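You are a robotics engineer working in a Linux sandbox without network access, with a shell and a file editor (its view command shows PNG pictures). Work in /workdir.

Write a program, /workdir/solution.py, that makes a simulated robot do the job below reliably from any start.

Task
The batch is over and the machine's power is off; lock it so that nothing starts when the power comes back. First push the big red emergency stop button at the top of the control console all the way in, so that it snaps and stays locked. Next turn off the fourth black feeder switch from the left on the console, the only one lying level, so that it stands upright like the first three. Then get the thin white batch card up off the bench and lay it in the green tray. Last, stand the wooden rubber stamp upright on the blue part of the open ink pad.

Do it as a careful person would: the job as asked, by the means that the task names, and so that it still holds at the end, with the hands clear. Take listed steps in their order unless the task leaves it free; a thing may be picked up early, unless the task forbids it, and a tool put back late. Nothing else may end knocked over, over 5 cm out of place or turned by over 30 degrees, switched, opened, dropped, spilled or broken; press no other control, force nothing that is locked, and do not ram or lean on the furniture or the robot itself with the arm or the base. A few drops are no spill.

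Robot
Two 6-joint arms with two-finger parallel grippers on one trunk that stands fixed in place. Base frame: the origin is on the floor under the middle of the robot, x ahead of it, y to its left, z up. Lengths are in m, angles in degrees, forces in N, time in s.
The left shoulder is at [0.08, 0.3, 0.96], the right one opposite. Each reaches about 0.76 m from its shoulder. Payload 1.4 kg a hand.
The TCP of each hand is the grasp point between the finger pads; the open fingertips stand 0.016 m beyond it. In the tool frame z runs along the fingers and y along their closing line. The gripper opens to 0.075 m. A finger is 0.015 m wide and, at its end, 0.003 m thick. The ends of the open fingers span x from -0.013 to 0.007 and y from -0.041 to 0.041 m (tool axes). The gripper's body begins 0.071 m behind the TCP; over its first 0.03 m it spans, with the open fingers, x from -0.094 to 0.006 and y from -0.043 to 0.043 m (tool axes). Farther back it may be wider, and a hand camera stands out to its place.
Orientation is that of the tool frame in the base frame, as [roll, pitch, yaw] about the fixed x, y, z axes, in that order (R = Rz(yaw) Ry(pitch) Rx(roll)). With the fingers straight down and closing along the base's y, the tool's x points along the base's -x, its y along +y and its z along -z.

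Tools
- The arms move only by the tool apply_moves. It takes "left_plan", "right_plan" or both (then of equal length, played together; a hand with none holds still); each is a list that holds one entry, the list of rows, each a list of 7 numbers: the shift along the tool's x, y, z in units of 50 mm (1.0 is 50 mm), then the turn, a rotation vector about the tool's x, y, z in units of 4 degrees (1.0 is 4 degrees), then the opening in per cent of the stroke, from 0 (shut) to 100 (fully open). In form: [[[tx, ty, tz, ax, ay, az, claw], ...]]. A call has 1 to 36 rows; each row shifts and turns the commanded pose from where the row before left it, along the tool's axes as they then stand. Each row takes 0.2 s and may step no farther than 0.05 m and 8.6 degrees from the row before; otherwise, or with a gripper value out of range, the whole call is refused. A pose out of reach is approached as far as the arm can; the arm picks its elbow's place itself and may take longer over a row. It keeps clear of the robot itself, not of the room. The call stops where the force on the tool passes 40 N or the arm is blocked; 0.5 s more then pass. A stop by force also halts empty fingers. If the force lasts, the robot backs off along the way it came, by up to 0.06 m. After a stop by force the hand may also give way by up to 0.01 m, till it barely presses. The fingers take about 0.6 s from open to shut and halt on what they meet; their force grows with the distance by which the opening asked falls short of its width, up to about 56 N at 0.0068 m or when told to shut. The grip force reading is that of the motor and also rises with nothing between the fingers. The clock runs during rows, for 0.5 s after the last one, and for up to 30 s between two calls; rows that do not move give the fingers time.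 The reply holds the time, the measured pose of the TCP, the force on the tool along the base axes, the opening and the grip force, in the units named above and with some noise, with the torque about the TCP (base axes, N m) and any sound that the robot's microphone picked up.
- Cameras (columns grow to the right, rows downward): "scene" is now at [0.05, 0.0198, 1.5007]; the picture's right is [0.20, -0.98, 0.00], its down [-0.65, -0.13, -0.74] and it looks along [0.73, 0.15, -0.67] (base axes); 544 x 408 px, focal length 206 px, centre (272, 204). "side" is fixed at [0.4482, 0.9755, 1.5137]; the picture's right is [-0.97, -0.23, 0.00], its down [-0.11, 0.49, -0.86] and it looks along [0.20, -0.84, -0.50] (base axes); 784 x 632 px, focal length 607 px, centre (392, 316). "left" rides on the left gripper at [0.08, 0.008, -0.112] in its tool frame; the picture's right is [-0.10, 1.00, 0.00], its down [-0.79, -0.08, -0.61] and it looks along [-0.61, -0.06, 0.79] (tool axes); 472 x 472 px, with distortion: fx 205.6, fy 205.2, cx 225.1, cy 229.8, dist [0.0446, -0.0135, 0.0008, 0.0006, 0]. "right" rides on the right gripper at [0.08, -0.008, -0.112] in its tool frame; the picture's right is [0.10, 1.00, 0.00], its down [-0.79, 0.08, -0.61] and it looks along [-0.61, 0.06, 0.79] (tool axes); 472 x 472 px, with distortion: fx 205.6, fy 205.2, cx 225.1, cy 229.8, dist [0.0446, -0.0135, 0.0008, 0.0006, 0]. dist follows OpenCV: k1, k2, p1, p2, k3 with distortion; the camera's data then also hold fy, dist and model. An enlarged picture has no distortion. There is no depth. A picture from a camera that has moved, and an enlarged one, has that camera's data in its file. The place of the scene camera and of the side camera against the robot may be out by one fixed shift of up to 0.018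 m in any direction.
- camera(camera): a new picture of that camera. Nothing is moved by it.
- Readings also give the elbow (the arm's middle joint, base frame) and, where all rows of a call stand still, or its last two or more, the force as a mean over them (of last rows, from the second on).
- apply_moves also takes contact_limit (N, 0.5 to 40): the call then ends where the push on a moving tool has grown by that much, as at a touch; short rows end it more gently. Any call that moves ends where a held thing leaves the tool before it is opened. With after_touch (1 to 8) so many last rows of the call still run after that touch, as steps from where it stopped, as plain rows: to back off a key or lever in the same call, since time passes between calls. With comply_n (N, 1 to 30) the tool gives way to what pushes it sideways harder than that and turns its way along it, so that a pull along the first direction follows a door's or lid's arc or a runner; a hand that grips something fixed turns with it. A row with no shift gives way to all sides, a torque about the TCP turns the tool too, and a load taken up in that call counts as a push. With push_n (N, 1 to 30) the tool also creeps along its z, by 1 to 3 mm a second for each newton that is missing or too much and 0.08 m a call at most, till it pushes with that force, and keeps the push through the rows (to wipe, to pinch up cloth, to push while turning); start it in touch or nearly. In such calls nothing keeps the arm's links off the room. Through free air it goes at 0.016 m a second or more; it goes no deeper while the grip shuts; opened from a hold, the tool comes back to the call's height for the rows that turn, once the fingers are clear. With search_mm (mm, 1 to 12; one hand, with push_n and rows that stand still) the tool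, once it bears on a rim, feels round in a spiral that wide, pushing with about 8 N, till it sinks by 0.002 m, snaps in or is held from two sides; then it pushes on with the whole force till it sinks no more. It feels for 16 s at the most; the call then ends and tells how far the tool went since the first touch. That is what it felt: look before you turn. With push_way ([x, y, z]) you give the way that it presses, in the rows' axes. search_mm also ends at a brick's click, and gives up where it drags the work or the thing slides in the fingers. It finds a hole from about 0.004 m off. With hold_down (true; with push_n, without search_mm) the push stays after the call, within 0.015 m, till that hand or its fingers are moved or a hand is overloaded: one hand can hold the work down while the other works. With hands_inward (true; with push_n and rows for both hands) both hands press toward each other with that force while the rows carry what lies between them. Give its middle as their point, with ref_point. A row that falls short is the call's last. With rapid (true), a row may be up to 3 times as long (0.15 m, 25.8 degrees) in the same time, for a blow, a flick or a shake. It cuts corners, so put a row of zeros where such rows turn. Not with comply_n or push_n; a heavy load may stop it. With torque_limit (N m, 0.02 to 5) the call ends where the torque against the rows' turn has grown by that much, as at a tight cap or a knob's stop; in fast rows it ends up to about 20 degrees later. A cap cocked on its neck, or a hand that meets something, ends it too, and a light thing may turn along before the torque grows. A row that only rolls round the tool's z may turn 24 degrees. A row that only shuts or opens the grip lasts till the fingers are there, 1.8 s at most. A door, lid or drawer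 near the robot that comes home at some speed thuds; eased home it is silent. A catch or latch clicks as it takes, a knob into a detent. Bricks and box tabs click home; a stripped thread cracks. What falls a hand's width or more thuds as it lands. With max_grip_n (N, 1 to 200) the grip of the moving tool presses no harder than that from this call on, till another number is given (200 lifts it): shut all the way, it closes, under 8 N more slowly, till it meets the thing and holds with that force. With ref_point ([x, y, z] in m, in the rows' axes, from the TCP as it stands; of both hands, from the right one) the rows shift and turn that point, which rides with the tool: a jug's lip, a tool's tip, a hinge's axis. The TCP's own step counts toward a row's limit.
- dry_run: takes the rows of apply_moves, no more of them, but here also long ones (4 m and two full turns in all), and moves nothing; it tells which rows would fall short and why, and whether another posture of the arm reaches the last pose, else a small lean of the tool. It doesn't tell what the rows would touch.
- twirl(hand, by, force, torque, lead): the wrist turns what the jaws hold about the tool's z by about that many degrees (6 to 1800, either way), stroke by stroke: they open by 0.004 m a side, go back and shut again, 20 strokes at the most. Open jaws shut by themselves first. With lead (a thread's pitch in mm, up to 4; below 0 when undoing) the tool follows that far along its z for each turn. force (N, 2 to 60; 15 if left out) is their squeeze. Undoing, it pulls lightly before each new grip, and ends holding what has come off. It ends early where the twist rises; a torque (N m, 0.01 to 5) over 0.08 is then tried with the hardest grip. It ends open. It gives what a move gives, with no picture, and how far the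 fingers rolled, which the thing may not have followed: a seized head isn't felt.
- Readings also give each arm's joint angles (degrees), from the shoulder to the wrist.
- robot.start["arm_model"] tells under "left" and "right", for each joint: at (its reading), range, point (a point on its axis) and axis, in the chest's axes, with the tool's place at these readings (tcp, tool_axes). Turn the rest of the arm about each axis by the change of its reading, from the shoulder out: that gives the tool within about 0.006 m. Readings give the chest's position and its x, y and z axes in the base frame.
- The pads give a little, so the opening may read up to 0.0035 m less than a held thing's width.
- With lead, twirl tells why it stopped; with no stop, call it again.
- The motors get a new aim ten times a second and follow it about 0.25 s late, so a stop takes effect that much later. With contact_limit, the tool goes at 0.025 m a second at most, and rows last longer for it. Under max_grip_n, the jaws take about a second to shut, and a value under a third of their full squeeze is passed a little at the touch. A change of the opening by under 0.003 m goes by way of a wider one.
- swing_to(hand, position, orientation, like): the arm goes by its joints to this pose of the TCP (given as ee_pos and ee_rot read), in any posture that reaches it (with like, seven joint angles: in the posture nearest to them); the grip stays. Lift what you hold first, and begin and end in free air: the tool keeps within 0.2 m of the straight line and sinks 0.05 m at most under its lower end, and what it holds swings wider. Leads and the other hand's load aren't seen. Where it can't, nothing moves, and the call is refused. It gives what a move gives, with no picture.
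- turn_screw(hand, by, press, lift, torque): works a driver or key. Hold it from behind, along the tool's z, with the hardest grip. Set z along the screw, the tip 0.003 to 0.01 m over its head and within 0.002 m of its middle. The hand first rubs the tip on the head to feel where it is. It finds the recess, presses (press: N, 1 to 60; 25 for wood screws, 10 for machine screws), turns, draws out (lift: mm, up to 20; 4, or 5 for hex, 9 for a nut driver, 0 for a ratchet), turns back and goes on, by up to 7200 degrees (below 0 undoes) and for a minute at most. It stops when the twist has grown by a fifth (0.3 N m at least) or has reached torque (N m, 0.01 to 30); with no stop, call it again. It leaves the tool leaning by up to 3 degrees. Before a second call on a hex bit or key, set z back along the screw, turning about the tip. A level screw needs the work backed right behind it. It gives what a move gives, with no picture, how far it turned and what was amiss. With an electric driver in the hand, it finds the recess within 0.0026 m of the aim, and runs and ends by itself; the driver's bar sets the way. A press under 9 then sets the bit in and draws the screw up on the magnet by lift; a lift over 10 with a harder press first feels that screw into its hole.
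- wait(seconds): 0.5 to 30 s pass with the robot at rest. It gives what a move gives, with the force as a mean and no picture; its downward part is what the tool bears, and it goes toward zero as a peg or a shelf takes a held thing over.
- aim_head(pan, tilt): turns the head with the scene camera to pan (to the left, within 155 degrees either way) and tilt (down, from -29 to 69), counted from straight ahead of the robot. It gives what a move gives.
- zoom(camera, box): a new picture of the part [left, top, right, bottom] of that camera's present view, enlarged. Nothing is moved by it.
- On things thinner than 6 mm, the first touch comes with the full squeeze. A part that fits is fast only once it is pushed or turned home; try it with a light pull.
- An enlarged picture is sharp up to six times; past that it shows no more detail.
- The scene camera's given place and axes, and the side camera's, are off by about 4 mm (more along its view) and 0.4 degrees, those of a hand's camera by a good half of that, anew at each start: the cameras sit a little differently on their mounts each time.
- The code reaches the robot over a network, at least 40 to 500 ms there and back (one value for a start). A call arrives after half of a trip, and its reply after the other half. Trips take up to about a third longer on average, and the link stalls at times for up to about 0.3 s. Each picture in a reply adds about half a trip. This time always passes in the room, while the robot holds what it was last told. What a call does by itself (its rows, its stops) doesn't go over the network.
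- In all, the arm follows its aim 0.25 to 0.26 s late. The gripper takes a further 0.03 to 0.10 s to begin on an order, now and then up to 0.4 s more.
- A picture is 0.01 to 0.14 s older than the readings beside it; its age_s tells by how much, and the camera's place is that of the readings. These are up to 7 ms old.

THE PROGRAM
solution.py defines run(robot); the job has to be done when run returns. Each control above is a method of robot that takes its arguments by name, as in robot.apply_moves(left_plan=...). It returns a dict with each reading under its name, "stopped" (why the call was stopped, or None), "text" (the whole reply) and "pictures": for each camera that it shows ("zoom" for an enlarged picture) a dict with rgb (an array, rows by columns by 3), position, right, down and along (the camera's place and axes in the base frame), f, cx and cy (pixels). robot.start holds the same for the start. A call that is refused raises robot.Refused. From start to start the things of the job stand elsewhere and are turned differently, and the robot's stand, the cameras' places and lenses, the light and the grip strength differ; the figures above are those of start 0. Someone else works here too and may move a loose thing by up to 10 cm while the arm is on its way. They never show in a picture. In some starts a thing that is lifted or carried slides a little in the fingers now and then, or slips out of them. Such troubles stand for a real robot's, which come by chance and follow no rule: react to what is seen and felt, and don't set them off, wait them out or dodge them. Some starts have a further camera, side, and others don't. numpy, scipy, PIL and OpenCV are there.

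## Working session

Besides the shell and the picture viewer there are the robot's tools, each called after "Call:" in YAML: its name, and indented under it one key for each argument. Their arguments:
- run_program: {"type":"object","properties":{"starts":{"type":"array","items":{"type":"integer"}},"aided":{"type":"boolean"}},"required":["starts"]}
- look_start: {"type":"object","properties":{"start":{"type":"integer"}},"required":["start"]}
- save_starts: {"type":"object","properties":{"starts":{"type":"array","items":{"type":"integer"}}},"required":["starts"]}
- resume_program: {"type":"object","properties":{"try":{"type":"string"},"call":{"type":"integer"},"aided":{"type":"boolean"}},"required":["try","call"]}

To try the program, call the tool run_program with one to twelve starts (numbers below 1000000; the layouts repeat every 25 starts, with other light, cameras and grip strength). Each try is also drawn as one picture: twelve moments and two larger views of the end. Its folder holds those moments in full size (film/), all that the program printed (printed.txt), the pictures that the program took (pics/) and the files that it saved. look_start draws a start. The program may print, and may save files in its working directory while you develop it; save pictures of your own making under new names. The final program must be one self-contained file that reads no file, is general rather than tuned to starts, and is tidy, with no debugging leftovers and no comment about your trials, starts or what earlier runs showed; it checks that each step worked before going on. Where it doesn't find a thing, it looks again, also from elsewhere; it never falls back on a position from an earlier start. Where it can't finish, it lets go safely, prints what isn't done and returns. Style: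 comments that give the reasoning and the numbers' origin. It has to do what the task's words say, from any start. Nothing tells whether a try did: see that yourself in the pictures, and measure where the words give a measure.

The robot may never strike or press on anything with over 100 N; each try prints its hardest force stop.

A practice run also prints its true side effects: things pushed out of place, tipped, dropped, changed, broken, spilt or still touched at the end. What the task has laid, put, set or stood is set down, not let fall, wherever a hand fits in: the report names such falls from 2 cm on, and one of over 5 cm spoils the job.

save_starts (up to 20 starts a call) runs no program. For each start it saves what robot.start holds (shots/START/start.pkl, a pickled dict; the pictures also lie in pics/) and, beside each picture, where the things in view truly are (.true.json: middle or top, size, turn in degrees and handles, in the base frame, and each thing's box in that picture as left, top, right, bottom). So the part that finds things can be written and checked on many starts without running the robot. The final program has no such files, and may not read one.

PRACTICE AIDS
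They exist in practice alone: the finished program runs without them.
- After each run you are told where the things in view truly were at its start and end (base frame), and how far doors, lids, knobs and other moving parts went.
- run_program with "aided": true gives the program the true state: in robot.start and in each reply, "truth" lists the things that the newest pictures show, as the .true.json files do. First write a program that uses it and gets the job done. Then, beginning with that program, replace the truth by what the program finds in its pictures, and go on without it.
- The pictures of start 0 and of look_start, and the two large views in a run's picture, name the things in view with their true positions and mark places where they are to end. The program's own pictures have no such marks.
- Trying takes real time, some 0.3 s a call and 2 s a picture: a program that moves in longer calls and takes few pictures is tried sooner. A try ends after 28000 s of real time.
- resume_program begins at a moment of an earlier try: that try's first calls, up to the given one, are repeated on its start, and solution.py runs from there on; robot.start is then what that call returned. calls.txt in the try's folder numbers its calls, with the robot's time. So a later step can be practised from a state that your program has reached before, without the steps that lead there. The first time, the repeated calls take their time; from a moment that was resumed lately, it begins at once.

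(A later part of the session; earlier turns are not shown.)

```bash
cd /workdir && ls -la . src dev runs && wc -l src/*.py dev/*.py && cat src/a_geometry.py src/b_vision.py
```

```text
.:
total 96
drwxr-xr-x  9 agent agent  4096 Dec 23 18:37 .
drwxr-xr-x 22 root  root   4096 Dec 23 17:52 ..
drwxr-xr-x  2 agent agent  4096 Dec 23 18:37 __pycache__
drwxr-xr-x  3 agent agent  4096 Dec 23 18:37 dev
drwxr-xr-x  2 agent agent  4096 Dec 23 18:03 pics
drwxr-xr-x 14 agent agent  4096 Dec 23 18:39 runs
drwxr-xr-x 27 agent agent  4096 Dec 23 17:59 shots
-rw-r--r--  1 agent agent 57318 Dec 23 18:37 solution.py
drwxr-xr-x  2 agent agent  4096 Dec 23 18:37 src
drwxr-xr-x  3 agent agent  4096 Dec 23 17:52 start0
-rw-r--r--  1 agent agent  1011 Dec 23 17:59 tab.py

dev:
total 41488
drwxr-xr-x 3 agent agent     4096 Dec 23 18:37 .
drwxr-xr-x 9 agent agent     4096 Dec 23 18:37 ..
drwxr-xr-x 2 agent agent     4096 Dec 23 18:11 __pycache__
-rw-r--r-- 1 agent agent     2000 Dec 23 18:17 ba.py
-rwxr-xr-x 1 agent agent      202 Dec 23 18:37 build.sh
-rw-r--r-- 1 agent agent     3018 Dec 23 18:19 con.py
-rw-r--r-- 1 agent agent 42340623 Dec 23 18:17 confit.pkl
-rw-r--r-- 1 agent agent     1569 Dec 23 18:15 data.py
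-rw-r--r-- 1 agent agent     3207 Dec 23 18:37 debug.py
-rw-r--r-- 1 agent agent    24693 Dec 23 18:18 err.pkl
-rw-r--r-- 1 agent agent      779 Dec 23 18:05 k0.py
-rw-r--r-- 1 agent agent      686 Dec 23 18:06 k1.py
-rw-r--r-- 1 agent agent     2026 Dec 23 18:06 kin.py
-rw-r--r-- 1 agent agent     3981 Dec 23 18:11 lab.py
-rw-r--r-- 1 agent agent      684 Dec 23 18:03 mont.py
-rw-r--r-- 1 agent agent      445 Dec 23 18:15 t1.py
-rw-r--r-- 1 agent agent      825 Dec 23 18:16 t2.py
-rw-r--r-- 1 agent agent      513 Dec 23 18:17 t3.py
-rw-r--r-- 1 agent agent      646 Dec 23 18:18 t4.py
-rw-r--r-- 1 agent agent     1003 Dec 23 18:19 t5.py
-rw-r--r-- 1 agent agent      617 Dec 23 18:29 t6.py
-rw-r--r-- 1 agent agent      721 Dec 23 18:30 t7.py
-rw-r--r-- 1 agent agent      671 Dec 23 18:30 t8.py
-rw-r--r-- 1 agent agent     4924 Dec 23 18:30 things.py
-rw-r--r-- 1 agent agent    10839 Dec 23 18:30 vis.py
-rw-r--r-- 1 agent agent      270 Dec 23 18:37 x1.py

runs:
total 56
drwxr-xr-x 14 agent agent 4096 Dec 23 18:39 .
drwxr-xr-x  9 agent agent 4096 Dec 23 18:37 ..
drwxr-xr-x  4 agent agent 4096 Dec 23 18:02 003_start0
drwxr-xr-x  4 agent agent 4096 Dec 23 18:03 004_start0
drwxr-xr-x  4 agent agent 4096 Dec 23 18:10 005_start7
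drwxr-xr-x  4 agent agent 4096 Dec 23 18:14 006_start1
drwxr-xr-x  4 agent agent 4096 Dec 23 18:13 006_start10
drwxr-xr-x  4 agent agent 4096 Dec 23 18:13 006_start11
drwxr-xr-x  4 agent agent 4096 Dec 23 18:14 006_start14
drwxr-xr-x  4 agent agent 4096 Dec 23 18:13 006_start6
drwxr-xr-x  4 agent agent 4096 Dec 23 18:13 006_start8
drwxr-xr-x  4 agent agent 4096 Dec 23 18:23 007_start7
drwxr-xr-x  4 agent agent 4096 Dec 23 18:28 008_start7
drwxr-xr-x  4 agent agent 4096 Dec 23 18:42 009_start1

src:
total 72
drwxr-xr-x 2 agent agent  4096 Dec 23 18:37 .
drwxr-xr-x 9 agent agent  4096 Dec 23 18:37 ..
-rw-r--r-- 1 agent agent  3624 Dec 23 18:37 a_geometry.py
-rw-r--r-- 1 agent agent  9670 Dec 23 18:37 b_vision.py
-rw-r--r-- 1 agent agent  9286 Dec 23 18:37 c_things.py
-rw-r--r-- 1 agent agent 12969 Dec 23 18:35 d_arm.py
-rw-r--r-- 1 agent agent 14358 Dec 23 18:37 e_room.py
-rw-r--r-- 1 agent agent  3934 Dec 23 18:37 f_console.py
  116 src/a_geometry.py
  192 src/b_vision.py
  196 src/c_things.py
  256 src/d_arm.py
  304 src/e_room.py
   96 src/f_console.py
   38 dev/ba.py
   47 dev/con.py
   29 dev/data.py
   55 dev/debug.py
   17 dev/k0.py
   18 dev/k1.py
   63 dev/kin.py
   74 dev/lab.py
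   14 dev/mont.py
    8 dev/t1.py
   18 dev/t2.py
   12 dev/t3.py
   14 dev/t4.py
   21 dev/t5.py
   13 dev/t6.py
   18 dev/t7.py
   14 dev/t8.py
   83 dev/things.py
  234 dev/vis.py
    7 dev/x1.py
 1957 total
"""Lock the console, lay the batch card in the tray and stand the stamp on the ink pad.

The head camera finds the console, which is fixed to the bench and so gives the bench's
height, level and front edge; then it finds the loose things. The arms lie up to 25 mm and
5 degrees from where they are read, mostly as steady offsets of the joints, so every look
through a hand camera also updates an estimate of these offsets. Each step is checked in a
new picture and tried again if it did not work.

Lengths are in m and angles in degrees. Sizes of things were measured in enlarged pictures.
"""
import itertools

import cv2
import numpy as np
from scipy import ndimage
from scipy.sparse.csgraph import dijkstra
from scipy.spatial.transform import Rotation

UP = np.array([0.0, 0.0, 1.0])


class Trouble(Exception):
    """An attempt went wrong; the step may be tried again."""


# ---------------------------------------------------------------------------- geometry

def turn_about(axis, degrees):
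    """Rotation matrix about axis 0, 1 or 2; a stack of them for an array of angles."""
    angle = np.radians(degrees)
    i, j = (axis + 1) % 3, (axis + 2) % 3
    m = np.zeros(np.shape(angle) + (3, 3))
    m[..., axis, axis] = 1
    m[..., i, i] = m[..., j, j] = np.cos(angle)
    m[..., j, i] = np.sin(angle)
    m[..., i, j] = -np.sin(angle)
    return m


def rx(degrees):
    return turn_about(0, degrees)


def ry(degrees):
    return turn_about(1, degrees)


def rz(degrees):
    return turn_about(2, degrees)


def wrap(degrees, period=360.0):
    return (degrees + period / 2) % period - period / 2


def heading(vector):
    return np.degrees(np.arctan2(vector[1], vector[0]))


def box(xs, ys, zs):
    return np.array(list(itertools.product(xs, ys, zs)), float)


class Pose:
    """A frame with origin p and axes R (columns). Calling it maps local points outward."""

    def __init__(self, p, R=np.eye(3)):
        self.p, self.R = np.asarray(p, float), np.asarray(R, float)

    def __call__(self, local):
        return self.p + np.asarray(local, float) @ self.R.T

    def __mul__(self, other):
        return Pose(self(other.p), self.R @ other.R)

    def inverse(self):
        return Pose(-self.R.T @ self.p, self.R.T)

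    def local(self, points):
        return (np.asarray(points, float) - self.p) @ self.R

    def shifted(self, by):
        return Pose(self.p + by, self.R)

    def nudged(self, step):
        """Moved by a shift and a rotation vector (radians), both along the outer axes."""
        return Pose(self.p + step[:3], Rotation.from_rotvec(step[3:]).as_matrix() @ self.R)

    def minus(self, start):
        """The step that nudges start onto this pose."""
        turn = Rotation.from_matrix(self.R @ start.R.T).as_rotvec()
        return np.concatenate([self.p - start.p, turn])

    def gap(self, other):
        """Distance and angle to another pose."""
        step = self.minus(other)
        return np.linalg.norm(step[:3]), np.degrees(np.linalg.norm(step[3:]))

    @property
    def yaw(self):
        return heading(self.R[:, 0])


def between(start, end, step, turn):
    """Poses along the straight way from start to end, at most step and turn apart."""
    distance, angle = end.gap(start)
    count = int(max(1, np.ceil(distance / step), np.ceil(angle / turn)))
    whole = end.minus(start)
    return [start.nudged(whole * k / count) for k in range(1, count + 1)]


def spread(shift, turn):
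    """Six standard deviations from those of a shift (m) and a turn (degrees)."""
    return np.concatenate([np.broadcast_to(shift, 3), np.radians(np.broadcast_to(turn, 3))])


# ---------------------------------------------------------------------------- pictures

# For each colour: how far it leads the other channels, and that lead (as a part of the
# brightness) on grey surroundings and at the least on the thing itself.
COLOURS = {
    "red": (lambda r, g, b: r - 1.25 * np.maximum(g, b), 0.0, 0.45),
    "yellow": (lambda r, g, b: np.minimum(r, g) - b - np.abs(r - g), 0.05, 0.4),
    "orange": (lambda r, g, b: r - b, 0.1, 0.65),
    "wood": (lambda r, g, b: r - b, 0.08, 0.42),
    "green": (lambda r, g, b: g - np.maximum(r, b), 0.06, 0.36),
    "blue": (lambda r, g, b: b - np.maximum(r, g), 0.06, 0.36),
}


class View:
    """A picture with its camera; hidden marks the pixels that the robot itself covers."""

    def __init__(self, picture):
        self.rgb = np.asarray(picture["rgb"])
        self.height, self.width = self.rgb.shape[:2]
        axes = np.array([picture[k] for k in ("right", "down", "along")], float).T
        self.pose = Pose(picture["position"], Rotation.from_matrix(axes).as_matrix())
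        self.f = np.array([picture["f"], picture.get("fy", picture["f"])], float)
        self.centre = np.array([picture["cx"], picture["cy"]], float) - 0.5
        self.dist = np.asarray(picture.get("dist", np.zeros(5)), float)
        self.hidden = np.zeros((self.height, self.width), bool)
        self.maps = {}

    def distort(self, xy):
        k1, k2, p1, p2, k3 = self.dist
        x, y = xy[..., 0], xy[..., 1]
        r2 = np.minimum(x * x + y * y, 3.0)  # the polynomial folds back beyond the corners
        k = 1 + r2 * (k1 + r2 * (k2 + r2 * k3))
        return np.stack([x * k + 2 * p1 * x * y + p2 * (r2 + 2 * x * x),
                         y * k + 2 * p2 * x * y + p1 * (r2 + 2 * y * y)], -1)

    def project(self, points):
        c = self.pose.local(points)
        xy = np.clip(c[..., :2] / np.maximum(c[..., 2:], 1e-4), -8, 8)
        return self.distort(xy) * self.f + self.centre

    def ray(self, pixels):
        xy = seen = (np.asarray(pixels, float) - self.centre) / self.f
        for _ in range(6):
            xy = xy + seen - self.distort(xy)
        return np.concatenate([xy, np.ones_like(xy[..., :1])], -1) @ self.pose.R.T

    def shows(self, pixels):
        u, v = np.round(np.moveaxis(pixels, -1, 0)).astype(int)
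        inside = (u >= 0) & (v >= 0) & (u < self.width) & (v < self.height)
        return inside & ~self.hidden[np.clip(v, 0, self.height - 1), np.clip(u, 0, self.width - 1)]

    def hide(self, points):
        """Mask out a convex body."""
        if self.pose.local(points)[:, 2].max() > 0:
            mask = np.zeros(self.hidden.shape, np.uint8)
            hull = cv2.convexHull(np.round(self.project(points)).astype(np.int32))
            self.hidden |= cv2.fillConvexPoly(mask, hull, 1) > 0

    def balanced(self):
        """The picture scaled so that the grey bench and panel are (1, 1, 1) in any light."""
        if "balanced" not in self.maps:
            image = cv2.GaussianBlur(self.rgb.astype(np.float32) / 255, (0, 0), 0.7)
            top, low = image.max(2), image.min(2)
            grey = (top - low < 0.25 * top) & (top > 0.2) & ~self.hidden
            tint = np.median(image[grey], 0) if grey.sum() > 500 else np.full(3, 0.8)
            self.maps["balanced"] = image / tint.astype(np.float32)
        return self.maps["balanced"]

    def share(self, colour):
        """A map that is about 1 higher on that colour than beside it."""
        if colour not in self.maps:
            image = self.balanced()
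            top = image.max(2)
            if colour == "pale":  # the card is only 5 to 20 % brighter than the bench
                level = 4 * np.log(image.mean(2) + 0.06)
            elif colour == "ink":
                level = -2 * image.mean(2)
            elif colour == "dark":
                level = np.clip((0.85 - top) / 0.45, 0, 1.5)
            else:
                lead, none, full = COLOURS[colour]
                level = lead(*np.moveaxis(image, 2, 0)) / (top + 0.08)
                level = np.clip((level - none) / (full - none), 0, 1.5)
            self.maps[colour] = level.astype(np.float32)
        return self.maps[colour]

    def blobs(self, colour, least):
        """Centres of the patches of a colour that have at least so many pixels."""
        mask = (self.share(colour) > 0.6) & ~self.hidden
        _, _, stats, centres = cv2.connectedComponentsWithStats(mask.astype(np.uint8))
        return centres[1:][stats[1:, cv2.CC_STAT_AREA] >= least]


def sample(image, pixels):
    uv = np.asarray(pixels, np.float32)
    return cv2.remap(image, uv[..., 0], uv[..., 1], cv2.INTER_LINEAR,
                     borderMode=cv2.BORDER_REPLICATE)


def outline(view, pose, parts):
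    """Points every 4 px round a thing's parts: part number, place on the thing, normal.

    A part is (colour, corners of a convex body, layer). Its rim does not count where it
    runs through a part of the same or a higher layer.
    """
    hulls = {}
    for k, (_, points, _) in enumerate(parts):
        if view.pose.local(pose(points))[:, 2].min() > 0.02:
            uv = view.project(pose(points)).astype(np.float32)
            order = cv2.convexHull(uv, returnPoints=False)[:, 0]
            if len(order) > 2:
                order = np.append(order, order[0])
                hulls[k] = points[order], uv[order]
    found = [(np.zeros(0, int), np.zeros((0, 3)), np.zeros((0, 2)))]
    for k, (corners, uv) in hulls.items():
        sides = np.diff(uv.astype(float), axis=0)
        lengths = np.linalg.norm(sides, axis=1)
        ends = np.cumsum(lengths)
        count = int(np.clip(ends[-1] / 4, 10, 80))
        at = (np.arange(count) + 0.5) * ends[-1] / count
        i = np.searchsorted(ends, at)
        back = ((ends[i] - at) / lengths[i])[:, None]
        local = corners[i] * back + corners[i + 1] * (1 - back)
        pixels = view.project(pose(local))
        normals = sides[i, ::-1] * [1, -1] / lengths[i, None]
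        normals *= np.sign(((pixels - uv.mean(0)) * normals).sum(1))[:, None]
        keep = view.shows(pixels)
        for j, (_, other) in hulls.items():
            overlap = (other.max(0) > uv.min(0)).all() and (other.min(0) < uv.max(0)).all()
            if j != k and overlap and parts[j][2] >= parts[k][2]:
                keep &= [cv2.pointPolygonTest(other, tuple(p), True) < -1 for p in pixels]
        found.append((np.full(keep.sum(), k), local[keep], normals[keep]))
    return [np.concatenate(column) for column in zip(*found)]


def find_edges(view, colour, pixels, normals, reach):
    """How far along each normal (px) the colour ends; nan where no such edge is in reach."""
    steps = np.arange(-reach - 2, reach + 2.1, 0.5)
    lines = pixels[:, None] + steps[:, None] * normals[:, None]
    profile = sample(view.share(colour), lines)
    fall = -ndimage.gaussian_filter1d(profile, 2.0, axis=1, order=1, mode="nearest")
    before, inner, after = fall[:, :-2], fall[:, 1:-1], fall[:, 2:]
    # A full step falls by about 0.13 a sample; a fifth of that stands clear of the grain.
    peak = (inner > 0.025) & (inner >= before) & (inner > after)
    peak &= ndimage.minimum_filter1d(view.shows(lines), 9, axis=1)[:, 1:-1]
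    i = np.argmax(peak * np.tanh(inner / 0.12) * np.exp(-0.5 * (steps[1:-1] / reach) ** 2), 1)
    a, b, c = (values[np.arange(len(i)), i] for values in (before, inner, after))
    offset = steps[i + 1] + 0.25 * (a - c) / np.minimum(a - 2 * b + c, -1e-6)
    return np.where(peak.any(1), offset, np.nan)


class Fit:
    """A thing's pose, pulled from a guess onto its edges in a picture.

    agree is the part of the outline in view that found its edge within 1.5 px, count the
    number of those points, and information the inverse covariance that they give the pose.
    """

    def __init__(self, view, parts, guess, prior, sigma, reaches=(10, 7, 4, 3, 3)):
        self.view, self.pose = view, guess
        self.agree, self.count, self.information = 0.0, 0, np.zeros((6, 6))
        for reach in reaches:
            self.part, self.local, self.normals = outline(view, self.pose, parts)
            if len(self.part) < 12:
                self.agree, self.count = 0.0, 0
                return
            pixels = view.project(self.pose(self.local))
            colours = np.array([parts[k][0] for k in self.part])
            offset = np.zeros(len(pixels))
            for colour in set(colours):
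                own = colours == colour
                offset[own] = find_edges(view, colour, pixels[own], self.normals[own], reach)
            found = np.isfinite(offset)
            self.target = (pixels * self.normals).sum(1) + np.nan_to_num(offset)
            for tolerance in (reach / 2, reach / 3, reach / 4):
                miss = self.miss(self.pose)
                slope = np.array([self.miss(self.pose.nudged(step)) - miss
                                  for step in 1e-5 * np.eye(6)]).T / 1e-5
                # Neighbouring points share their errors, so each counts as good to 3 px.
                weight = found / (1 + (miss / tolerance) ** 2) / 3.0 ** 2
                self.information = slope.T @ (weight[:, None] * slope)
                pull = slope.T @ (weight * miss) + self.pose.minus(prior) / sigma ** 2
                step = np.linalg.solve(self.information + np.diag(sigma ** -2.0), pull)
                self.pose = self.pose.nudged(-step)
            self.close = found & (np.abs(self.miss(self.pose)) < 1.5)
            self.agree, self.count = self.close.mean(), self.close.sum()

    def miss(self, pose):
        return (self.view.project(pose(self.local)) * self.normals).sum(1) - self.target
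```

```bash
cd /workdir && cat src/c_things.py src/d_arm.py
```

```text
# ---------------------------------------------------------------------------- the console
# Its frame starts on the panel, on the emergency stop's axis: x in, y left, z up.

BENCH_Z, BENCH_FRONT, BENCH_LEFT = -0.295, -0.485, 0.36
CAP_FACE, CAP_TRAVEL = -0.042, 0.008
FEEDERS = [(0.295, -0.16), (0.229, -0.16), (0.163, -0.16), (0.097, -0.16)]  # from the left

# Patches of colour by which the console is first picked out.
MARKS = [("red", (-0.035, 0, 0)), ("yellow", (0, 0, 0)), ("blue", (-0.01, 0.295, -0.09)),
         ("green", (-0.01, 0.229, -0.09)), ("dark", (-0.01, 0.163, -0.09)),
         ("yellow", (-0.01, 0.031, -0.09)), ("dark", (-0.012, 0, -0.16)),
         ("orange", (-0.012, 0.16, -0.243)), ("red", (-0.012, 0.28, -0.243)),
         ("dark", (0, 0.21, 0.01))] + [("dark", (-0.012, y, z)) for y, z in FEEDERS]
MARK_POINTS = np.array([point for _, point in MARKS], float)


def ring(radius, heights):
    """Points round a cylinder about z."""
    a = np.linspace(0, 2 * np.pi, 24, endpoint=False)
    return np.array([(radius * np.cos(t), radius * np.sin(t), z) for z in heights for t in a])


def knob(y, z, radius, depths):
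    return ring(radius, depths)[:, [2, 0, 1]] + [0, y, z]


def cap_part(pressed):
    dome = [knob(0, 0, 0.0203 * np.cos(a), [pressed - 0.033 + 0.0124 * np.sin(a)])
            for a in np.radians([-70, -45, -20, 0, 20, 45])]
    return "red", np.vstack(dome), 1


def switch_parts(place, turn):
    """A feeder switch: a round foot and a bar that stands upright at turn 0."""
    bar = box((-0.024, -0.006), (-0.004, 0.004), (-0.0145, 0.0145)) @ rx(turn).T + [0, *place]
    return [("dark", knob(*place, 0.015, (-0.006, 0)), 0), ("dark", bar, 0)]


def console_parts(pressed, turn):
    parts = [cap_part(pressed), *switch_parts(FEEDERS[3], turn),
             ("dark", box((-0.003, 0), (0.106, 0.3145), (-0.0195, 0.0394)), 0),  # display
             ("yellow", knob(0, 0, 0.0338, [-0.001]), 0),
             ("orange", knob(0.16, -0.243, 0.021, (-0.006, 0)), 0),  # air valve and its bar
             ("orange", box((-0.0246, -0.006), (0.139, 0.181), (-0.247, -0.239)), 0)]
    for colour, y in (("blue", 0.295), ("green", 0.229), ("yellow", 0.031)):
        parts.append((colour, knob(y, -0.09, 0.0114, (-0.011, -0.0025)), 0))
    for place in FEEDERS[:3]:
        parts += switch_parts(place, 0)
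    return parts


def best_by_marks(view, candidates, least):
    """The candidate console whose marks fall on the most patches, and about how many do."""
    blobs = {colour: view.blobs(colour, least) for colour, _ in MARKS}
    best = (0.0, None)
    for pose in candidates:
        pixels = view.project(pose(MARK_POINTS))
        near = 0.012 * view.f[0] / np.linalg.norm(pose(MARK_POINTS) - view.pose.p, axis=1)
        score = sum(np.exp(-0.5 * (np.linalg.norm(blobs[colour] - at, axis=1).min() / r) ** 2)
                    for (colour, _), at, r in zip(MARKS, pixels, near) if len(blobs[colour]))
        if score > best[0]:
            best = (score, pose)
    return best


def consoles_anywhere(view):
    """Upright consoles within an arm's reach or so, with the stop on any red patch."""
    for ray in view.ray(view.blobs("red", 8)):
        for distance in np.arange(0.5, 1.3, 0.025):
            cap = view.pose.p + ray / np.linalg.norm(ray) * distance
            for yaw in heading(ray) + np.arange(-60, 61, 6):
                yield Pose(cap - rz(yaw) @ MARK_POINTS[0], rz(yaw))


def consoles_near(view, pose):
    """The console as a camera would see it that is off by up to 15 degrees and 8 %."""
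    yield pose
    for (colour, _), point in zip(MARKS, pose(MARK_POINTS)):
        to_mark = point - view.pose.p
        for ray in view.ray(view.blobs(colour, 12)):
            swing = Rotation.align_vectors([ray], [to_mark])[0]
            if swing.magnitude() < np.radians(15):
                for roll, farther in itertools.product((-5, 0, 5), (-0.08, 0, 0.08)):
                    spin = Rotation.from_rotvec(ray / np.linalg.norm(ray) * np.radians(roll))
                    turn = (spin * swing).as_matrix()
                    offset = pose.p - view.pose.p + farther * to_mark
                    yield Pose(view.pose.p + turn @ offset, turn @ pose.R)


# ---------------------------------------------------------------------------- loose things
# Their frames start on the bench under their middle (the pad's: under the blue part's),
# with x along the long side.

CARD = np.array([0.0635, 0.038])  # half sizes
TRAY, TRAY_HEIGHT, TRAY_FLOOR = np.array([0.0865, 0.057]), 0.04, 0.003
PAD, PAD_TOP = np.array([0.048, 0.029]), 0.014
BLOCK, KNOB_HEIGHT, KNOB_RADIUS = np.array([0.031, 0.016]), 0.0625, 0.0155


def slab(half, heights):
    return box((-half[0], half[0]), (-half[1], half[1]), heights)


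def stamp_parts():
    block = np.vstack([slab(BLOCK - 0.002, (0.003, 0.018)), slab(BLOCK - [0, 0.002], (0.005, 0.016)),
                       slab(BLOCK - [0.002, 0], (0.005, 0.016))])
    waist = ring(0.007, [0.037])
    ball = [ring(KNOB_RADIUS * np.cos(a), [KNOB_HEIGHT + KNOB_RADIUS * np.sin(a)])
            for a in np.radians([-20, 0, 15, 30, 45, 60, 78])]
    return [("wood", block, 0), ("wood", np.vstack(ball + [waist]), 0),
            ("wood", np.vstack([waist, ring(0.009, [0.018])]), 0)]


PARTS = {
    "card": [("pale", slab(CARD, [0.0005]), 0),
             ("ink", box((-0.044, 0.0115), (0.0155, 0.0272), [0.0005]), 1),  # its two words
             ("ink", box((0.0178, 0.044), (0.0155, 0.0272), [0.0005]), 1)],
    "tray": [("green", slab(TRAY, (0, TRAY_HEIGHT)), 0),
             ("green", slab(TRAY + [0, 0.006], (0.038, TRAY_HEIGHT)), 0)],  # with its lips
    "pad": [("blue", slab(PAD, [PAD_TOP]), 0)],
    "stamp": stamp_parts(),
}
# Cell size of the search, and the farthest that the thing's picture reaches from its foot.
SEARCH = {"card": (0.002, 0.085), "tray": (0.004, 0.17), "pad": (0.003, 0.08),
          "stamp": (0.002, 0.16)}


def stencil(view, pose, bodies, level, cells, step):
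    """What convex bodies cover of a level plane, on a grid round the pose."""
    mask = np.zeros((2 * cells + 1,) * 2, np.uint8)
    for points in bodies:
        rays = pose(points) - view.pose.p
        flat = view.pose.p + rays * ((level - view.pose.p[2]) / np.minimum(rays[:, 2:], -1e-3))
        grid = np.clip((flat - pose.p)[:, :2] / step + cells, -1000, 1000)
        hull = cv2.convexHull(np.round(grid * 16).astype(np.int32))
        cv2.fillConvexPoly(mask, hull, 255, cv2.LINE_AA, 4)
    return mask.astype(np.float32) / 255


def grown(mask, cells):
    return cv2.dilate(mask, cv2.getStructuringElement(cv2.MORPH_ELLIPSE, (2 * cells + 1,) * 2))


def mean_under(image, mask):
    return cv2.matchTemplate(image, mask, cv2.TM_CCORR) / max(mask.sum(), 1)


def search(view, kind, stances, radius, allowed):
    """Slide a thing's shape over the picture laid flat on the bench.

    stances are poses at one place, turned differently. Gives the best score (about 0.7
    for a thing in full view) and its pose, within radius of that place.
    """
    parts, (step, extent), centre = PARTS[kind], SEARCH[kind], stances[0].p
    cells = int(extent / step)
    ticks = step * np.arange(-cells - int(radius / step), cells + int(radius / step) + 1)
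    places = centre + np.stack([*np.meshgrid(ticks, ticks), np.zeros((len(ticks),) * 2)], -1)
    pixels = view.project(places)
    seen = view.shows(pixels).astype(np.float32)
    places = places[cells:-cells, cells:-cells]
    barred = ~allowed(places)
    blur = max(0.1, 0.4 * step * view.f[0] / np.linalg.norm(centre - view.pose.p))

    def flat(image):
        return sample(cv2.GaussianBlur(image, (0, 0), blur), pixels)

    if kind == "card":
        # In bright light the card's rim vanishes, so go by its print on clean paper.
        light = flat(view.balanced().min(2))
        paper = cv2.morphologyEx(light, cv2.MORPH_CLOSE, np.ones((9, 9), np.uint8))
        ink = np.clip((1 - light / (paper + 0.02)) / 0.3, 0, 1) * seen
        bench = np.median(paper[cells:-cells, cells:-cells][~barred]) if (~barred).any() else 1
        unclean = np.maximum(ink, np.clip((0.85 - paper / np.float32(bench)) / 0.2, 0, 1) * seen)
        shade = np.log(paper + 0.02)
    else:
        colour = flat(np.minimum(view.share(parts[0][0]), 1)) * seen
    best = (-1.0, None)
    for stance in stances:
        whole = stencil(view, stance, [p for _, p, _ in parts], centre[2], cells, step)
        beyond = grown(whole, 3) - whole
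        if kind == "card":
            words = stencil(view, stance, [p for _, p, _ in parts[1:]], centre[2], cells, step)
            blank = whole - np.minimum(whole, grown(words, 1))
            rim = mean_under(shade, whole * grown(1 - whole, 3)) - mean_under(shade, beyond)
            score = (1.3 * mean_under(ink, words) - 2.5 * mean_under(unclean, blank)
                     + np.clip(2 * rim, -0.1, 0.15) - 0.3 * mean_under(1 - seen, whole))
        else:
            score = (mean_under(colour, whole) - mean_under(colour, beyond)
                     + 0.25 * mean_under(1 - seen, whole))
        score[barred] = -1
        i = np.unravel_index(np.argmax(score), score.shape)
        if score[i] > best[0]:
            best = (float(score[i]), Pose(places[i], stance.R))
    return best


# ---------------------------------------------------------------------------- the arms
# Link lengths and ranges are those of robot.start["arm_model"], without its dummy joint.

SHOULDER, UPPER_ARM, WRIST_LINK = 0.02, 0.264, 0.074
FOREARM, HAND = np.array([-0.06, 0.0, 0.245]), np.array([0.044, 0.0, 0.1662])
LOWEST = np.array([-148.0, -88, 2, -88, 2, -118])
HIGHEST = np.array([173.0, 118, 175, 88, 178, 118])
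STROKE, FINGERTIP = 0.075, np.array([-0.003, 0.0, 0.016])
# Friction leaves each joint this far behind its command, whichever way it last moved.
FRICTION_LAG = np.array([0.22, 0.65, 0.38, 0.28, 0.3, 0.26])
# Folded and swung outward: clear of the bench and out of the head camera's way.
PARKED = np.array([-95.0, -15, 105, 70, 90, 0])


def hand_balls(width, side):
    """Spheres (x, y, z, radius) round the hand in the tool frame; the fingertips come first."""
    y = width / 2
    pairs = [(-0.003, y + 0.002, 0.008, 0.009), (-0.008, y + 0.004, -0.014, 0.014),
             (-0.012, y + 0.008, -0.04, 0.02), (-0.04, y + 0.006, -0.05, 0.018),
             (-0.014, y + 0.008, -0.066, 0.022), (-0.07, y + 0.004, -0.07, 0.022),
             (-0.018, 0.025, -0.086, 0.026), (-0.072, 0.025, -0.086, 0.026)]
    motors = [(-0.044, 0, -0.125, 0.036), (-0.044, 0, -0.166, 0.04)]
    camera = [(0.035, 0, -0.118, 0.014), (0.08, -0.008 * side, -0.112, 0.02)]
    return np.array([(x, s * y, z, r) for x, y, z, r in pairs for s in (1, -1)] + motors + camera)


def hand_shells(width):
    """Convex shells round fingers and body, close enough to mask them in the hand's picture."""
    y = width / 2
    finger = np.vstack([box((-0.014, 0.008), (y - 0.002, y + 0.005), [0.018]),
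                        box((-0.07, 0.008), (y - 0.002, y + 0.028), (-0.052, -0.071))])
    return [finger, finger * [1, -1, 1], box((-0.094, 0.008), (-0.046, 0.046), (-0.068, -0.092)),
            box((-0.08, -0.005), (-0.032, 0.032), (-0.09, -0.15))]


class Arm:
    """One arm. Its poses and joints are the true ones, as far as its camera has shown them."""

    def __init__(self, robot, name):
        self.robot, self.name = robot, name
        self.side = -1 if name == "left" else 1
        self.base = np.array([0.06, -0.3 * self.side, 0.96])
        # Unknown: six joint offsets (degrees), the arm's shift against the head camera's
        # world (up to 18 mm) and the hand camera's shift on its mount (about 2 mm).
        self.errors = np.zeros(12)
        self.doubt = np.diag(np.square([1, 2, 2.5, 3.5, 2.5, 2.5] + [0.008] * 3 + [0.002] * 3))
        self.read(robot.start)
        self.checked_at = self.joints
        self.aim, self.aim_known = self.reading, False  # the commanded pose
        self.droop, self.way = np.zeros(6), np.zeros(6)
        self.opening = self.width
        self.load = np.zeros((0, 4))  # spheres round what the hand holds

    # ---- kinematics

    def chain(self, q):
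        """Elbow, wrist, wrist link's axes, hand's root, TCP and tool axes for joint angles q."""
        a, b, c, d, e, f = np.moveaxis(np.asarray(q, float), -1, 0)
        plane = rz(self.side * a)
        elbow = self.base + plane[..., 0] * SHOULDER + (plane @ ry(b))[..., 2] * UPPER_ARM
        wrist = elbow + plane @ ry(b + c) @ FOREARM
        link = plane @ ry(b + c + d)
        root = wrist + link[..., 2] * WRIST_LINK
        axes = link @ rx(self.side * (e - 90)) @ rz(self.side * f)
        return elbow, wrist, link, root, root + axes @ HAND, axes

    def forward(self, q):
        return Pose(*self.chain(q)[-2:])

    def backward(self, pose):
        """The joint angles of a pose, or nan if it is too far; the elbow only bends one way."""
        root = pose(-HAND) - self.base
        azimuth = heading(root)
        axes = rz(-azimuth) @ pose.R
        pitch = wrap(np.degrees(np.arctan2(axes[0, 2], axes[2, 2])) - 120) + 120
        swing = -np.degrees(np.arcsin(np.clip(axes[1, 2], -1, 1)))
        roll = heading((rx(-swing) @ ry(-pitch) @ axes)[:, 0])
        out, _, up = [np.hypot(*root[:2]) - SHOULDER, 0, root[2]] - ry(pitch)[:, 2] * WRIST_LINK
        lower = np.linalg.norm(FOREARM)
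        cosine = (out ** 2 + up ** 2 - UPPER_ARM ** 2 - lower ** 2) / (2 * UPPER_ARM * lower)
        if abs(cosine) > 1:
            return np.full(6, np.nan)
        bend = np.arccos(cosine)
        shoulder = np.degrees(np.arctan2(out, up)
                              - np.arctan2(lower * np.sin(bend), UPPER_ARM + lower * cosine))
        elbow = np.degrees(bend - np.arctan2(FOREARM[0], FOREARM[2]))
        return np.array([self.side * azimuth, shoulder, elbow, pitch - shoulder - elbow,
                         90 + self.side * swing, self.side * roll])

    def solve(self, pose):
        return self.backward(pose.shifted(-self.errors[6:9]))

    def leeway(self, q):
        """Degrees left to the nearest joint limit; the elbow is straight at 14."""
        q = np.atleast_2d(q) - self.errors[:6]
        least = min((q - LOWEST).min(), (HIGHEST - q).min(), (q[:, 2].min() - 14) / 2)
        return least if np.isfinite(least) else -90.0

    @property
    def joints(self):
        return self.read_joints + self.errors[:6]

    @property
    def pose(self):
        return self.forward(self.joints).shifted(self.errors[6:9])

    def balls(self, q, width, load):
        """Centres (posture, sphere, xyz) and radii of spheres round hand, load and links."""
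        elbow, wrist, link, root, tcp, axes = self.chain(np.atleast_2d(q))
        hand = np.vstack([hand_balls(width, self.side), load])
        links = [(root - 0.062 * link[..., 0], 0.04), (wrist, 0.045), (elbow, 0.05)]
        links += [(wrist + t * (elbow - wrist), 0.036) for t in (0.25, 0.5, 0.75)]
        links += [(self.base + t * (elbow - self.base), 0.04) for t in (0.3, 0.65)]
        centres = np.concatenate([tcp[:, None] + hand[:, :3] @ np.swapaxes(axes, 1, 2),
                                  np.stack([centre for centre, _ in links], 1)], 1)
        return centres + self.errors[6:9], np.append(hand[:, 3], [r for _, r in links])

    # ---- calibration

    def camera_pose(self, mount, errors):
        tool = self.forward(self.read_joints + errors[:6]).shifted(errors[6:9])
        return tool * mount.shifted(errors[9:])

    def learn(self, fit, truly, sigma):
        """Kalman update of the errors from a thing seen at fit.pose that is truly elsewhere."""
        # Sag and play change with the posture: by about a degree a joint over a wide move.
        moved = np.abs(self.joints - self.checked_at).sum()
        self.doubt[:6, :6] += np.eye(6) * (0.02 + 0.004 * moved)
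        seen = fit.view.pose.inverse() * fit.pose
        noise = np.linalg.inv(fit.information + np.diag(spread(1.0, 60) ** -2.0))
        noise += np.diag(sigma ** 2)
        change = np.zeros(12)
        for _ in range(3):
            here = self.camera_pose(fit.view.mount, self.errors + change) * seen
            slope = np.array([(self.camera_pose(fit.view.mount, self.errors + change + step)
                               * seen).minus(here) for step in 1e-5 * np.eye(12)]).T / 1e-5
            gain = self.doubt @ slope.T @ np.linalg.inv(slope @ self.doubt @ slope.T + noise)
            change = gain @ (truly.minus(here) + slope @ change)
        self.errors = self.errors + change
        self.doubt -= gain @ slope @ self.doubt
        self.checked_at = self.joints
        fit.view.pose = self.camera_pose(fit.view.mount, self.errors)
        return fit.view.pose * seen

    def view(self, box=None):
        """A picture of the hand camera, or of a part of it enlarged."""
        view = View(picture(self.robot, self.name, box))
        view.mount = self.reading.inverse() * view.pose
        view.pose = self.camera_pose(view.mount, self.errors)
        tool = view.pose * view.mount.inverse()
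        for shell in hand_shells(self.width):
            view.hide(tool(shell))
        return view

    # ---- motion

    def read(self, reply):
        self.reply = reply
        axes = Rotation.from_euler("xyz", reply[self.name + "_ee_rot"], degrees=True)
        self.reading = Pose(reply[self.name + "_ee_pos"], axes.as_matrix())
        self.read_joints = np.delete(reply[self.name + "_joint angles"], 2).astype(float)
        finer = self.backward(self.reading)  # the joints are only read to 0.1 degrees
        if np.abs(finer - self.read_joints).max() < 0.3:
            self.read_joints = finer
        self.width = reply[self.name + "_width"]
        self.force = np.array(reply[self.name + "_wrist_force"], float)

    def send(self, aims, **options):
        """Command poses, one a row; gives the reason if the robot stopped on the way."""
        for first in range(0, len(aims), 36):
            rows = []
            for aim in aims[first:first + 36]:
                step = self.aim.inverse() * aim
                turn = Rotation.from_matrix(step.R).as_rotvec(degrees=True)
                rows.append([float(v) for v in (*step.p / 0.05, *turn / 4,
                                                np.clip(100 * self.opening / STROKE, 0, 100))])
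                self.aim = aim
            self.read(self.robot.apply_moves(**{self.name + "_plan": [rows]}, **options))
            fell_short = any("out of reach" in key for key in self.reply)
            if self.reply["stopped"] or fell_short or "push_n" in options:
                # The robot has moved the command itself, to about where the hand stands.
                self.aim, self.aim_known = self.reading, False
                self.droop, self.way = np.zeros(6), np.zeros(6)
            if self.reply["stopped"]:
                return self.reply["stopped"]
        return None

    def follow(self, path, free=True, **options):
        """Go through joint angles, commanding each joint ahead by its friction and droop."""
        start = last = self.read_joints
        aims, aim = [], self.aim
        for q in np.asarray(path) - self.errors[:6]:
            self.way = np.where(np.abs(q - last) > 0.08, np.sign(q - last), self.way)
            command = np.clip(q + self.droop + self.way * FRICTION_LAG, LOWEST + 1, HIGHEST - 1)
            aims += between(aim, self.forward(command), 0.045, 8)
            last, aim = q, aims[-1]
        stopped = self.send(aims, **options)
        if free and not stopped and self.way.any():
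            lag = command - self.read_joints - self.way * FRICTION_LAG
            moved = np.abs(self.read_joints - start) > 0.15
            wanting = (last - self.read_joints) * self.way > 0
            self.droop = np.where(moved | wanting, np.clip(lag, -3, 3), self.droop)
        return stopped

    def line(self, goal, step=0.012, turn=4, start=None, **options):
        """Move straight to a pose, by at most step and turn in each row of 0.2 s."""
        path = [self.solve(pose) for pose in between(start or self.pose, goal, step, turn)]
        if self.leeway(path) < 0:
            raise Trouble(f"the {self.name} arm cannot reach along that line")
        return self.follow(path, **options)

    def settle(self, goal, within=0.0015):
        for _ in range(4):
            distance, angle = goal.gap(self.pose)
            if distance < within and angle < 1:
                break
            self.line(goal)

    def grip(self, opening, **options):
        self.opening = opening
        return self.send([self.aim] * 3, **options)

    def renew_aim(self):
        """In free air, make the commanded pose known again by naming it outright."""
        if not self.aim_known:
            aim = self.forward(np.clip(self.read_joints, LOWEST + 1, HIGHEST - 1))
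            angles = Rotation.from_matrix(aim.R).as_euler("xyz", degrees=True)
            try:
                self.read(self.robot.swing_to(hand=self.name, position=aim.p.tolist(),
                                              orientation=angles.tolist()))
            except self.robot.Refused:
                return
            self.aim, self.aim_known = aim, True
            self.droop = np.zeros(6)

    def sweep(self, corners, speed=1.0):
        """Move by the joints through the given postures."""
        path = []
        for start, end in zip([self.joints] + corners, corners):
            fine = np.linspace(start, end, 40)
            tcp, axes = self.chain(fine)[-2:]
            turns = Rotation.from_matrix(axes[1:] @ np.swapaxes(axes[:-1], 1, 2)).magnitude()
            rows = max(np.linalg.norm(np.diff(tcp, axis=0), axis=1).max() / 0.03,
                       np.degrees(turns).max() / 6.5, np.abs(end - start).max() / 39 / 6)
            path += list(np.linspace(start, end, int(39 * rows / speed) + 2)[1:])
        stopped = self.follow(path)
        if stopped:
            raise Trouble(f"the {self.name} arm was stopped on its way: {stopped}")


def picture(robot, camera, box=None):
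    if box is None:
        return robot.camera(camera=camera)["pictures"][camera]
    return robot.zoom(camera=camera, box=[int(v) for v in box])["pictures"]["zoom"]
```

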